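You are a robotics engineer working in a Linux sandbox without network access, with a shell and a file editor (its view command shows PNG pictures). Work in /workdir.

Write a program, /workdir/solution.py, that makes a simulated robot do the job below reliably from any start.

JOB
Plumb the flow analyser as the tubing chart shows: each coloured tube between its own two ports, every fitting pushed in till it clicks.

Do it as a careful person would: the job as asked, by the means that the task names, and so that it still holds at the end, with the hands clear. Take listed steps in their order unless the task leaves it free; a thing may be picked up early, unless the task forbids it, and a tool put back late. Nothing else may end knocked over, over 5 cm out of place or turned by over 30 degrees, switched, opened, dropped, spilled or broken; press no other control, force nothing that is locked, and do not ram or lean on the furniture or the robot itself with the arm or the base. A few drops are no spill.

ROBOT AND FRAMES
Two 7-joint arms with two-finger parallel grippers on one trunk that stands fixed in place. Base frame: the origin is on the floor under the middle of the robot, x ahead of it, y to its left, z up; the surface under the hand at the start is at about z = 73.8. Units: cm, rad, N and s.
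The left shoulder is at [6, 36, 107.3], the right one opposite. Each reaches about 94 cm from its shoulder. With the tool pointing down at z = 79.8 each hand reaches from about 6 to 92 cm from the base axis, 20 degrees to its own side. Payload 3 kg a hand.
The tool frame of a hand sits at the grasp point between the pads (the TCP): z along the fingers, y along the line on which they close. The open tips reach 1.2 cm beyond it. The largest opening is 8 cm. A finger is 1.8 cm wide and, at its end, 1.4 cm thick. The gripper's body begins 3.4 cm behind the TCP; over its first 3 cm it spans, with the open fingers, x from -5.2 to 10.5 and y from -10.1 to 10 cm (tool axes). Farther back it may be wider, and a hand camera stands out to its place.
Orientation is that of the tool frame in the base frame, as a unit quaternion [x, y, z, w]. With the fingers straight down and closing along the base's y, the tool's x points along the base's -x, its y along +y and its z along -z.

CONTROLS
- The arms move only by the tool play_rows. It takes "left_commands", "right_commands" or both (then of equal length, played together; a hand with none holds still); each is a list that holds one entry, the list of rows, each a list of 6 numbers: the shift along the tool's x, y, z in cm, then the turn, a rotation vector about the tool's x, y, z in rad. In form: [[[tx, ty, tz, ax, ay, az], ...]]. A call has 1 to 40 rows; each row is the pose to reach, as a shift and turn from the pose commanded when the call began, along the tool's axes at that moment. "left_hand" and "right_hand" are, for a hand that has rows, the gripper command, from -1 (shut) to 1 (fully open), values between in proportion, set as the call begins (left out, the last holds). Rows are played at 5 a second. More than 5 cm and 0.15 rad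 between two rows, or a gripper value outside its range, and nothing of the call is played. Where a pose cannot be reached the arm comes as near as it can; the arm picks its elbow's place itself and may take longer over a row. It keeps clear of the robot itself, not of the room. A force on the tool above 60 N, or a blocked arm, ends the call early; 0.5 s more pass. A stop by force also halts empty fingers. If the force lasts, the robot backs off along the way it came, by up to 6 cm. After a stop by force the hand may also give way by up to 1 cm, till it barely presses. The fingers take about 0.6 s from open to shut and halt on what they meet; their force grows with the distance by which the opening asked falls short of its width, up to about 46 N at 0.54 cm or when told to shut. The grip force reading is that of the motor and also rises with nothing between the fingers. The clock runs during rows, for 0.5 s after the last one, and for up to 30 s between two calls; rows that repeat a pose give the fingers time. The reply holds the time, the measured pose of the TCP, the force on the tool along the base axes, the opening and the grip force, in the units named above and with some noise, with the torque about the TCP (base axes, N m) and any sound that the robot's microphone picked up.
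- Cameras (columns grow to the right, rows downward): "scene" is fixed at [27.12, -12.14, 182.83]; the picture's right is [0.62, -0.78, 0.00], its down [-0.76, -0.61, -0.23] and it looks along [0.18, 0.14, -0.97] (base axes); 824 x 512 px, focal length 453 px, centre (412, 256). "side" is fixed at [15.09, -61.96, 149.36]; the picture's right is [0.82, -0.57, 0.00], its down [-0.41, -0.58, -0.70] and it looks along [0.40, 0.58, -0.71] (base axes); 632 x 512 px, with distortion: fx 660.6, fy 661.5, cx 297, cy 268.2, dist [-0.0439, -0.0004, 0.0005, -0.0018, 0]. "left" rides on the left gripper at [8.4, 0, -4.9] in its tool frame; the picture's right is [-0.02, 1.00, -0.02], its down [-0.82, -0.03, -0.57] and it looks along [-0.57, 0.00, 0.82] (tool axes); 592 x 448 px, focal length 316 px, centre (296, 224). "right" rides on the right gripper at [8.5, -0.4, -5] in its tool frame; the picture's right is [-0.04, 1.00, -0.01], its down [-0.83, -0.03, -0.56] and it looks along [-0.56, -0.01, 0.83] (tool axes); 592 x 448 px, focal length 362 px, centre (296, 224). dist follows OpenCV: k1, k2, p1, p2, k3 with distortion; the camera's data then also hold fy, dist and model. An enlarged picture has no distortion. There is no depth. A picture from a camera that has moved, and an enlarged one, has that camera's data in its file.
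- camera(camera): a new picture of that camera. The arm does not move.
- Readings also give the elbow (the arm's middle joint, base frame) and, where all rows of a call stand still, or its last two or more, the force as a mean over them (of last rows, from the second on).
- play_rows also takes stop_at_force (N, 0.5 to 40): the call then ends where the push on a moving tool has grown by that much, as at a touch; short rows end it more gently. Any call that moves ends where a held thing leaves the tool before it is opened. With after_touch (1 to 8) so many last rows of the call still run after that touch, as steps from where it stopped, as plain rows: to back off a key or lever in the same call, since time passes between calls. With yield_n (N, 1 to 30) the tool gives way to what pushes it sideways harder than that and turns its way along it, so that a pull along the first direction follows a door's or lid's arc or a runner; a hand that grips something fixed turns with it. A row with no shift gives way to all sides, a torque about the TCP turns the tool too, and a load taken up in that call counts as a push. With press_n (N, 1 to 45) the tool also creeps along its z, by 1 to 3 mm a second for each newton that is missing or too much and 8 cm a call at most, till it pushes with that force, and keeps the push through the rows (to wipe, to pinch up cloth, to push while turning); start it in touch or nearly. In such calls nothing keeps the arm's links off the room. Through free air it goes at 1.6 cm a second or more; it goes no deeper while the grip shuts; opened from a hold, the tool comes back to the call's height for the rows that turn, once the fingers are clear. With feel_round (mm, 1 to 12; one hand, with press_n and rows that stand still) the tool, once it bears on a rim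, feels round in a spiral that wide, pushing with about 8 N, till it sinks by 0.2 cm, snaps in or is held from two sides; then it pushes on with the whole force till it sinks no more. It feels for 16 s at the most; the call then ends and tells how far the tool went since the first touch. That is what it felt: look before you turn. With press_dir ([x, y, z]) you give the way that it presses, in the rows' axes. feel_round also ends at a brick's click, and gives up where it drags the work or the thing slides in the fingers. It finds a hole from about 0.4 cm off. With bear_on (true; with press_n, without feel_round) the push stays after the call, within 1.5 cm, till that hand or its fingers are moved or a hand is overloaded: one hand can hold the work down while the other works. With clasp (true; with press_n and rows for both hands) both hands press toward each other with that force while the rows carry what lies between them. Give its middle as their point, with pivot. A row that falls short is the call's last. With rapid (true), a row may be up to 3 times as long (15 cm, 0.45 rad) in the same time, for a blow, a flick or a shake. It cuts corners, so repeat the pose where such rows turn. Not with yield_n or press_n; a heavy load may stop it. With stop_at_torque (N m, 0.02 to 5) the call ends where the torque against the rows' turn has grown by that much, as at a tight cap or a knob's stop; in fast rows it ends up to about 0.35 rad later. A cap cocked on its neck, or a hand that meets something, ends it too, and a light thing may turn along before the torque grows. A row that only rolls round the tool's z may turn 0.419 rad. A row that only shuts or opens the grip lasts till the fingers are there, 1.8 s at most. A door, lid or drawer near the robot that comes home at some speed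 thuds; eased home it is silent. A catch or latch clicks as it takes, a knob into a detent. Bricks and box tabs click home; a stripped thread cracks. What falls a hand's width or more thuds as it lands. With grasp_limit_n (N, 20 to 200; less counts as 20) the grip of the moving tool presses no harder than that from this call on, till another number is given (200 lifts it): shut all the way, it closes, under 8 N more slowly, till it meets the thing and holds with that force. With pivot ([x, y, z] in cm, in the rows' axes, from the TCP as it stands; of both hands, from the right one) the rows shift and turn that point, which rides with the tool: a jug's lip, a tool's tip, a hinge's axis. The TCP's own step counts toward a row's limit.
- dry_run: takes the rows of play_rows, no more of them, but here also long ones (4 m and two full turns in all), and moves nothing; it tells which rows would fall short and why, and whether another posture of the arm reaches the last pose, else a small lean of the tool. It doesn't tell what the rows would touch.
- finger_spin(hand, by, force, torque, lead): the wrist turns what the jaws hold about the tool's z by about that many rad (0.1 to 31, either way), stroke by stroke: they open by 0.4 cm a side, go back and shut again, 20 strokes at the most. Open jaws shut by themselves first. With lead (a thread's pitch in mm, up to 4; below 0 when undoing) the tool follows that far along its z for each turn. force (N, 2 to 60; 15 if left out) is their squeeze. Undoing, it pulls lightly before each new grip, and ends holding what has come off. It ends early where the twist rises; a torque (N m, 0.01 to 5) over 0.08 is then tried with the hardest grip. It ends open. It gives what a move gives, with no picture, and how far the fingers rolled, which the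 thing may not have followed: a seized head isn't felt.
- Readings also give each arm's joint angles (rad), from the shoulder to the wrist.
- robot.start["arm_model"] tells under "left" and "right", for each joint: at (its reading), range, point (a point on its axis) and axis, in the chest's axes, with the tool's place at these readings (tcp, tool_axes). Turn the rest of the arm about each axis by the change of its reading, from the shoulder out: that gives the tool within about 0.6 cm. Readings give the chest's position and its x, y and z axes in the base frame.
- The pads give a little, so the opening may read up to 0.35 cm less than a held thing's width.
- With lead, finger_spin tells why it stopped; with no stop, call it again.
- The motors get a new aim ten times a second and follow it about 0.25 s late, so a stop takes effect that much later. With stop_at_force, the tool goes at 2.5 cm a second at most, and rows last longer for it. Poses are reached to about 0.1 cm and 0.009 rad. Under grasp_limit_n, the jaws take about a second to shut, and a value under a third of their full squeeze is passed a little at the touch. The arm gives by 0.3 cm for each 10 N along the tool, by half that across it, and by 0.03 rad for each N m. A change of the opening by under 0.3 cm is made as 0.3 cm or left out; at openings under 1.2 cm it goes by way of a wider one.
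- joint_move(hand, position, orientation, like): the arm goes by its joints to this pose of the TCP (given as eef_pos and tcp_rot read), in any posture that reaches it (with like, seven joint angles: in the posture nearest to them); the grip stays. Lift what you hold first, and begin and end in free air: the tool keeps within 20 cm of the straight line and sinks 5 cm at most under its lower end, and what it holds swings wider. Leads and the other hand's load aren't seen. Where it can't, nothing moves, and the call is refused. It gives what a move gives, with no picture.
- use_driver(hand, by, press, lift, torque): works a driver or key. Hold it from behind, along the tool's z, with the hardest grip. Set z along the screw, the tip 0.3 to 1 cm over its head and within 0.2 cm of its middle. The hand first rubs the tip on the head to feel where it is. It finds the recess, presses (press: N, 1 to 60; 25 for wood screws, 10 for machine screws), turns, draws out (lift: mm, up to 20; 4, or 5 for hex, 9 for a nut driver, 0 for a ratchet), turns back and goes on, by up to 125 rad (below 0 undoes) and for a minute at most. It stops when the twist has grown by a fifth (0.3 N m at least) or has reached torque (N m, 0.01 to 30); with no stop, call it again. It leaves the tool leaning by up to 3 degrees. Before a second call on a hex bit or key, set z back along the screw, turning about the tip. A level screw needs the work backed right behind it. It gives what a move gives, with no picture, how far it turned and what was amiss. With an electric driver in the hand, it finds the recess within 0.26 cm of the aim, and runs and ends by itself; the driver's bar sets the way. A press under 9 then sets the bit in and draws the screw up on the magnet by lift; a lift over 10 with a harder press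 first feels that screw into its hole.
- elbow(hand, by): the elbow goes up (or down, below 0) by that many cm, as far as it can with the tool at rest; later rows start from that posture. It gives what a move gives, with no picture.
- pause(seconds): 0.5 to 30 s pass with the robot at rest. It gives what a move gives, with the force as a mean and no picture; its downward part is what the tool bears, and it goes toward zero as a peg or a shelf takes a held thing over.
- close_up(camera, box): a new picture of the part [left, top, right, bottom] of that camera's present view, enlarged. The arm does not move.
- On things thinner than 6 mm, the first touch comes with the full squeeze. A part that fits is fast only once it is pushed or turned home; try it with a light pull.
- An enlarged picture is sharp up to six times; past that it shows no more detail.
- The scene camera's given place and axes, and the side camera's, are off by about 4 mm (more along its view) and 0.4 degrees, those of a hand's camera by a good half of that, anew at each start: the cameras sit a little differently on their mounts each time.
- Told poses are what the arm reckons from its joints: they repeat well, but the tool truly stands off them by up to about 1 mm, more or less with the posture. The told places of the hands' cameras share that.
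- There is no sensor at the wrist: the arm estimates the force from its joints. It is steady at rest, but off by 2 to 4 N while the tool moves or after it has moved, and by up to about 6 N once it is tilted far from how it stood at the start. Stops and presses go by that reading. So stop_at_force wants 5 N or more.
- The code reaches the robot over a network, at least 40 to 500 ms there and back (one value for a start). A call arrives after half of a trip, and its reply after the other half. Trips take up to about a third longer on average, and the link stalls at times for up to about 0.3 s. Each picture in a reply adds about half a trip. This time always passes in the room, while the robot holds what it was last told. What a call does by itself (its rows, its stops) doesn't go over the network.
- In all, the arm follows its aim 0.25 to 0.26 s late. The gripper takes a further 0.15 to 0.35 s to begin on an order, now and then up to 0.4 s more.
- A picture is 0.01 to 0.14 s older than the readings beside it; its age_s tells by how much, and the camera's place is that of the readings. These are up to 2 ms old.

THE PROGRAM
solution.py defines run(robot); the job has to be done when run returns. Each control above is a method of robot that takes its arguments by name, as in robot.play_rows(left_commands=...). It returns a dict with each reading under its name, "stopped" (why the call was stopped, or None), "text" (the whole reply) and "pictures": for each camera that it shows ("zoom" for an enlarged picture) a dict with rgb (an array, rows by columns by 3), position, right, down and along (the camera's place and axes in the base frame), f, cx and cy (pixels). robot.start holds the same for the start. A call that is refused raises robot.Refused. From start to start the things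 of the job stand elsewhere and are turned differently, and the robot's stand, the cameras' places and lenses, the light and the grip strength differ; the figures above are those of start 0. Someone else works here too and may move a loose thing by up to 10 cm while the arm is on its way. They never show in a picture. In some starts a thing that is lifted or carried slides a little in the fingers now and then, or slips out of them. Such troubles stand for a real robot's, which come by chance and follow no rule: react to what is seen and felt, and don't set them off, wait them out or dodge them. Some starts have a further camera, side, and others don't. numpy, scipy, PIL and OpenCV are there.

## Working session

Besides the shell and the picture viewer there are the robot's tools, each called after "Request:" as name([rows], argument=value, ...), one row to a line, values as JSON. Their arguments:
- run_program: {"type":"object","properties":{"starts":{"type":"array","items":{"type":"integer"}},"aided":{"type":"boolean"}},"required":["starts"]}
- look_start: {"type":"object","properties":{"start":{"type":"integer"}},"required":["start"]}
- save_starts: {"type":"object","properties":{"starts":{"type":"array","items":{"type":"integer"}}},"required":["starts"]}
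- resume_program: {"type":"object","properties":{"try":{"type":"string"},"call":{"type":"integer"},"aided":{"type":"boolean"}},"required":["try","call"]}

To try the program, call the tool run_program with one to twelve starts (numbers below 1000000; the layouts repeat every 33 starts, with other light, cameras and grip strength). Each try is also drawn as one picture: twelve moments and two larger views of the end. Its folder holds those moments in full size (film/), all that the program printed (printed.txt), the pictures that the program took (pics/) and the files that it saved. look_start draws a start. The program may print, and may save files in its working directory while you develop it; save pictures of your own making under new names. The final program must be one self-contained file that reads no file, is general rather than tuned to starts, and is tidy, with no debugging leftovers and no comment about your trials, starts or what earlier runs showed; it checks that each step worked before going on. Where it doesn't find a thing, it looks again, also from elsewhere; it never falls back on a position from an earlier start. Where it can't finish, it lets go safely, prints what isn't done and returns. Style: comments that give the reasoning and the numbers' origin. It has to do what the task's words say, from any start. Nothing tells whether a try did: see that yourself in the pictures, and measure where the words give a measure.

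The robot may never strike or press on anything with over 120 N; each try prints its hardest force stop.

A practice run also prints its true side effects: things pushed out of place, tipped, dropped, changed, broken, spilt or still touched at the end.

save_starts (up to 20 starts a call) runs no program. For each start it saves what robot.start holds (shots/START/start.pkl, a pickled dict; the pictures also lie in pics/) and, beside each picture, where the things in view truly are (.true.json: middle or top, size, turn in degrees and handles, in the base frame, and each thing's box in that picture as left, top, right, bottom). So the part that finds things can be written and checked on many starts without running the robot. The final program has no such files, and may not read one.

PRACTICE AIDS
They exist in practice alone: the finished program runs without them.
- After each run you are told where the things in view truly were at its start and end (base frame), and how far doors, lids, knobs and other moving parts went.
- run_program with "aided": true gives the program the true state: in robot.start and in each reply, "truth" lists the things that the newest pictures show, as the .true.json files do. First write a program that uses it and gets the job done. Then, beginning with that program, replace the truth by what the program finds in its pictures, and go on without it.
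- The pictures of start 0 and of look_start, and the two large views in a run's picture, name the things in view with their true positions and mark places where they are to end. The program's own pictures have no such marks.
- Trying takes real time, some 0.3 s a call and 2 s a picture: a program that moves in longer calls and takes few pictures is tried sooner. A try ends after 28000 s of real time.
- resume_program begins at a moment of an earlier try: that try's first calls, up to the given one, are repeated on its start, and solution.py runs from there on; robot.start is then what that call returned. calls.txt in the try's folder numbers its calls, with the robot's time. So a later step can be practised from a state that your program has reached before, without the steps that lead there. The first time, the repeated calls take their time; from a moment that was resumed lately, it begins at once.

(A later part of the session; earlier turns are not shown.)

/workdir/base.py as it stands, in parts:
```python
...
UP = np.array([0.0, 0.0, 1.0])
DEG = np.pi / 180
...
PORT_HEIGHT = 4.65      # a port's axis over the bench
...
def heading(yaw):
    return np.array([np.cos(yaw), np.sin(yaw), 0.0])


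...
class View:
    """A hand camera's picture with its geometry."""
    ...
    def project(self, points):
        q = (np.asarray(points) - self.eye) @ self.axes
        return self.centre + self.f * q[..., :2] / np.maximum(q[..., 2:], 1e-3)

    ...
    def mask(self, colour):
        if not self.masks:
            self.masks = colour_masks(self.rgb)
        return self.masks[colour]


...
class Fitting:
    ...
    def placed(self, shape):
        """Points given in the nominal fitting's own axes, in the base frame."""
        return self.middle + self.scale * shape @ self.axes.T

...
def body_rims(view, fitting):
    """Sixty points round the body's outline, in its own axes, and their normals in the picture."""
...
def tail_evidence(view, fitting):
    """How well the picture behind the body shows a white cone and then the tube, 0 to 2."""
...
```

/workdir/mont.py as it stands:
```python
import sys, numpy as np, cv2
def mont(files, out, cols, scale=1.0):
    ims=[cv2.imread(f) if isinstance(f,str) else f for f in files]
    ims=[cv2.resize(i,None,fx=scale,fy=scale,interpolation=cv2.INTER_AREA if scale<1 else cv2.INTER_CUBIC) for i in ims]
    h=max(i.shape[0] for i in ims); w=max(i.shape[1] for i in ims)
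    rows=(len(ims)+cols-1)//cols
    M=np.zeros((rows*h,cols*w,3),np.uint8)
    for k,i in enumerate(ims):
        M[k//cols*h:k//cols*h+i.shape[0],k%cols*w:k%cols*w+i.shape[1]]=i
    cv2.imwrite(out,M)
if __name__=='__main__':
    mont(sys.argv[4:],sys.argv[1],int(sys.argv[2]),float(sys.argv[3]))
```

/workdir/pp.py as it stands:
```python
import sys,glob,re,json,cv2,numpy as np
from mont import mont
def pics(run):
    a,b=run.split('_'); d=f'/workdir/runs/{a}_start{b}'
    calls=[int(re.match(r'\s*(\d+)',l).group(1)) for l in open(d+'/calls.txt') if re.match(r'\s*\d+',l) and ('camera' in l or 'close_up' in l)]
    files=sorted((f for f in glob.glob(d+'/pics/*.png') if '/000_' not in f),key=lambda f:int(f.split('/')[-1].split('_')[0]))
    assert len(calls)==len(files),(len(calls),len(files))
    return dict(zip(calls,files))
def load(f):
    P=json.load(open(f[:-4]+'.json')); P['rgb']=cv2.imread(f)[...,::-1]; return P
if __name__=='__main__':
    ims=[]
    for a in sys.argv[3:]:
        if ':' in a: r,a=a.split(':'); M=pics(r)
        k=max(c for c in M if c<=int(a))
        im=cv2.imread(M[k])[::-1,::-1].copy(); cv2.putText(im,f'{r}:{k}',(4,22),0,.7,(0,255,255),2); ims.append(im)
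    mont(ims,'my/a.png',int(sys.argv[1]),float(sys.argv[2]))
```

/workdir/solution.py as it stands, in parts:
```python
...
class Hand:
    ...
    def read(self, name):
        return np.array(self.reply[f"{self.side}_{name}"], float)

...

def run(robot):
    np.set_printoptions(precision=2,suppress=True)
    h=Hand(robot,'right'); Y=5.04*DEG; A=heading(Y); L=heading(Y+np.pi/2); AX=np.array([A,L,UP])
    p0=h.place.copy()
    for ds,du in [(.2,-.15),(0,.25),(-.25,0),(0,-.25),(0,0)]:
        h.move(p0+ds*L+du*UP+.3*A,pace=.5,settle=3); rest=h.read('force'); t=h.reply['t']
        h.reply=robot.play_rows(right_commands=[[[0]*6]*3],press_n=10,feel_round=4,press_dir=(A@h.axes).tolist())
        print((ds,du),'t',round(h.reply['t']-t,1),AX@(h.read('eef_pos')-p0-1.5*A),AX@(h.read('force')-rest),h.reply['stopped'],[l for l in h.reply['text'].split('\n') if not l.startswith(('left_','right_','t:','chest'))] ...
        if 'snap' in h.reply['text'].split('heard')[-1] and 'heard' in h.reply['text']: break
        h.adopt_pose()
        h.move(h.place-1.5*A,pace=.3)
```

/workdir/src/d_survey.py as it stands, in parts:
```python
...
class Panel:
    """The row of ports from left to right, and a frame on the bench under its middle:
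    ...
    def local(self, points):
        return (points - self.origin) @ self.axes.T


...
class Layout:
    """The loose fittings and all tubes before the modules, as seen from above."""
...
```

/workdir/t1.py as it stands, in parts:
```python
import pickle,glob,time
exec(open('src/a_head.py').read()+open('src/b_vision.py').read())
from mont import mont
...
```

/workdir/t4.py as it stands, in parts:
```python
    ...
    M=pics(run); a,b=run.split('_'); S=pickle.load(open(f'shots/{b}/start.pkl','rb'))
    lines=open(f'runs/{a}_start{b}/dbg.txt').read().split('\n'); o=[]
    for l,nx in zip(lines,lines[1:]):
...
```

Request:
resume_program(try="013_start1", call=59, aided=true)

```text
start 1: the program crashed; ended at 122 s after 0 calls; force stops 0; side effects: fia purple b is still touched; picture: runs/015_start1/film.png
truly, at the start (base frame, cm): red analyser tube middle [59.3, 20.2, 73.7]; red tube fitting middle [70.6, 20.2, 74.1], turned -112.0 degrees; red tube fitting middle [67.4, 12.4, 74.1], turned -112.0 degrees; blue analyser tube middle [59.9, -9.4, 73.8]; blue tube fitting middle [69.7, -3.2, 74.1], turned -74.0 degrees; blue tube fitting middle [70.6, -11.6, 74.1], turned -82.0 degrees; yellow analyser tube middle [50.1, 15.2, 73.7]; yellow tube fitting middle [59.8, 21.0, 74.1], turned -81.0 degrees; yellow tube fitting middle [61.1, 12.7, 74.1], turned -81.0 degrees; green analyser tube middle [52.1, -24.2, 73.6]; green tube fitting middle [62.8, -20.6, 74.1], turned -93.0 degrees; green tube fitting middle [62.3, -29.0, 74.1], turned -93.0 degrees; purple analyser tube middle [62.0, -6.6, 73.7]; purple tube fitting middle [70.5, 0.8, 74.1], turned -74.0 degrees; purple tube fitting middle [73.3, -7.2, 74.1], turned -71.0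 degrees
truly, at the end (base frame, cm): red analyser tube middle [59.3, 20.2, 73.7]; red tube fitting middle [70.6, 20.2, 74.1], turned -112.0 degrees; red tube fitting middle [67.4, 12.4, 74.1], turned -112.0 degrees; blue analyser tube middle [60.8, -5.9, 73.7]; blue tube fitting middle [71.1, -3.4, 74.1], turned -102.0 degrees; blue tube fitting middle [71.1, -11.9, 74.1], turned -102.0 degrees; yellow analyser tube middle [50.1, 15.2, 73.7]; yellow tube fitting middle [59.8, 21.0, 74.1], turned -81.0 degrees; yellow tube fitting middle [61.1, 12.7, 74.1], turned -81.0 degrees; green analyser tube middle [52.1, -24.2, 73.6]; green tube fitting middle [62.8, -20.6, 74.1], turned -93.0 degrees; green tube fitting middle [62.3, -29.0, 74.1], turned -93.0 degrees; purple analyser tube middle [64.1, -33.0, 74.9]; purple tube fitting middle [66.4, -22.3, 74.2], turned -49.0 degrees; purple tube fitting middle [77.7, -33.0, 78.0], turned -85.0 degrees; tubing chart middle [103.1, -5.5, 88.5], turned -95.0 degrees
Traceback (most recent call last):
  File "solution.py", line 570, in run
    h=Hand(robot,'right'); Y=5.04*DEG; A=heading(Y); L=heading(Y+np.pi/2); AX=np.array([A,L,UP])
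  File "solution.py", line 426, in __init__
    view = View(robot.start["pictures"][side], self.fix)
                ~~~~~~~~~~~~~~~~~~~~~~~^^^^^^
KeyError: 'right'
```

```bash
cd /workdir && python3 - <<'E'
s=open('solution.py').read()
s=s.replace("def run(robot):\n","def run(robot):\n    robot.start['pictures']={k:dict(rgb=np.zeros((4,4,3)),f=1,cx=1,cy=1,position=[0,0,0],right=[1,0,0],down=[0,1,0],along=[0,0,1]) for k in ('left','right')}\n")
open('solution.py','w').write(s)
E
```

```text
(no output)
```

Request:
resume_program(try="013_start1", call=59, aided=true)

```text
start 1: the program crashed; ended at 143 s after 3 calls; force stops 0; side effects: fia purple b is still touched; picture: runs/016_start1/film.png
truly, at the start (base frame, cm): red analyser tube middle [59.3, 20.2, 73.7]; red tube fitting middle [70.6, 20.2, 74.1], turned -112.0 degrees; red tube fitting middle [67.4, 12.4, 74.1], turned -112.0 degrees; blue analyser tube middle [59.9, -9.4, 73.8]; blue tube fitting middle [69.7, -3.2, 74.1], turned -74.0 degrees; blue tube fitting middle [70.6, -11.6, 74.1], turned -82.0 degrees; yellow analyser tube middle [50.1, 15.2, 73.7]; yellow tube fitting middle [59.8, 21.0, 74.1], turned -81.0 degrees; yellow tube fitting middle [61.1, 12.7, 74.1], turned -81.0 degrees; green analyser tube middle [52.1, -24.2, 73.6]; green tube fitting middle [62.8, -20.6, 74.1], turned -93.0 degrees; green tube fitting middle [62.3, -29.0, 74.1], turned -93.0 degrees; purple analyser tube middle [62.0, -6.6, 73.7]; purple tube fitting middle [70.5, 0.8, 74.1], turned -74.0 degrees; purple tube fitting middle [73.3, -7.2, 74.1], turned -71.0 degrees
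truly, at the end (base frame, cm): red analyser tube middle [59.3, 20.2, 73.7]; red tube fitting middle [70.6, 20.2, 74.1], turned -112.0 degrees; red tube fitting middle [67.4, 12.4, 74.1], turned -112.0 degrees; blue analyser tube middle [60.8, -5.9, 73.7]; blue tube fitting middle [71.1, -3.4, 74.1], turned -102.0 degrees; blue tube fitting middle [71.1, -11.9, 74.1], turned -102.0 degrees; yellow analyser tube middle [50.1, 15.2, 73.7]; yellow tube fitting middle [59.8, 21.0, 74.1], turned -81.0 degrees; yellow tube fitting middle [61.1, 12.7, 74.1], turned -81.0 degrees; green analyser tube middle [52.1, -24.2, 73.6]; green tube fitting middle [62.8, -20.6, 74.1], turned -93.0 degrees; green tube fitting middle [62.3, -29.0, 74.1], turned -93.0 degrees; purple analyser tube middle [63.8, -33.2, 74.7]; purple tube fitting middle [66.3, -22.1, 74.2], turned -47.0 degrees; purple tube fitting middle [77.3, -33.4, 77.3], turned -85.0 degrees; tubing chart middle [103.1, -5.5, 88.5], turned -95.0 degrees
(0.2, -0.15) t 17.7 [-0.52 -0.01  0.1 ] [-12.79   7.55  15.6 ] None ["right joints allow a turn about the tool's z of: [2.793, -4.189]", 'the right tool went since the first touch: [0.24, -0.13, 0.2]']
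Traceback (most recent call last):
  File "solution.py", line 579, in run
    h.move(h.place-1.5*A,pace=.3)
    ~~~~~~^^^^^^^^^^^^^^^^^^^^^^^
  File "solution.py", line 479, in move
    raise Trouble(f"the {self.side} arm stopped short")
<run_path>.Trouble: the right arm stopped short
```

```bash
cd /workdir && grep -h "grasp" runs/013_*/dbg.txt | awk '{printf "%s/%s/%s ", $3,$5,substr($7,1,1)}'; echo; cat > t5.py <<'E'
import re,sys,json,time
exec(''.join(open(f'src/{n}.py').read() for n in ('a_head','b_vision','c_hand','d_survey')))
from mont import mont
from pp import pics,load
np.set_printoptions(precision=2,suppress=True)
SIDES=np.array([30.5,25.5,20.5,10.8,6.1,1.5,-3.7,-13.8,-19.2,-30.5])
def panel_of(run):
    a,b=run.split('_')
    l=next(l for l in open(f'runs/{a}_start{b}/dbg.txt') if ' panel ' in l)
    w=l.replace('[',' ').replace(']',' ').split(); o=np.array(w[2:5],float); y=float(w[5])*DEG
    return Panel(o+PORT_HEIGHT*UP+SIDES[:,None]*heading(y+np.pi/2))
if __name__=='__main__':
    run=sys.argv[1]; M=pics(run); P=panel_of(run); ims=[]
    for c in map(int,sys.argv[3:]):
        k=max(x for x in M if x<=c); v=View(load(M[k]),np.zeros(6)); L=Layout(P); L.add(v)
        print(k,[(f.colour[0],*P.local(f.middle)[:2].round().tolist(),round((f.yaw-P.yaw)/DEG),round(float(f.match),2),round(float(f.scale),2),round(float(tail_evidence(v,f)),2)) for f in L.fittings])
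        im=v.rgb[...,::-1].copy(); im2=im//2; im2[v.mask(sys.argv[2])>0]=255
        for f in L.fittings:
            for p in v.project(f.placed(body_rims(v,f)[0])): im2[min(int(p[1]),447),min(int(p[0]),591)]=(0,255,0)
        ims+=[im[::-1,::-1].copy(),im2[::-1,::-1].copy()]
    mont(ims,'my/a.png',2,1)
E
python3 t5.py 013_12 red 386 422
```

```text
1.47/0.02/F 1.46/0.01/F 1.47/-0.02/F 1.45/0.10/F 1.45/0.15/F 1.45/-0.04/F 1.47/-0.01/F 1.47/0.05/F 1.46/0.03/F 1.46/0.01/F 1.47/0.00/F 1.46/-0.01/F 1.48/0.01/F 1.50/-0.02/F 1.45/-0.02/F 1.49/-0.02/F 1.47/-0.04/F 1.48/0.00/F 1.44/0.09/F 1.47/0.03/F 1.41/0.02/F 1.38/0.06/T 1.44/0.01/F 1.42/-0.00/F 1.44/-0.04/F 1.45/-0.02/F 1.48/-0.09/F 1.45/-0.01/F 1.55/-0.07/F 1.47/0.00/F 1.47/-0.00/F 1.49/0.01/F 1.47/0.02/F 1.47/0.00/F 1.47/-0.06/F 1.47/-0.04/F 1.46/-0.04/F 1.46/0.04/F 1.48/-0.09/F 1.46/-0.01/F 1.46/-0.01/F 1.45/0.02/F 1.45/-0.00/F 1.43/0.07/F 1.47/0.01/F 1.47/-0.05/F 1.45/-0.03/F 1.45/0.14/F 1.44/0.03/T 1.46/0.03/F 1.47/-0.08/F 1.39/-0.04/T 
386 [('r', 25.0, 16.0, 178, 0.62, 0.92, 1.32), ('r', 21.0, 16.0, 7, 0.7, 1.01, 2.0), ('r', 3.0, 3.0, -45, 0.8, 1.05, 2.0)]
422 [('r', 12.0, 12.0, -127, 1.0, 1.05, 1.95), ('r', 2.0, 32.0, -185, 0.7, 0.89, 1.94)]
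```

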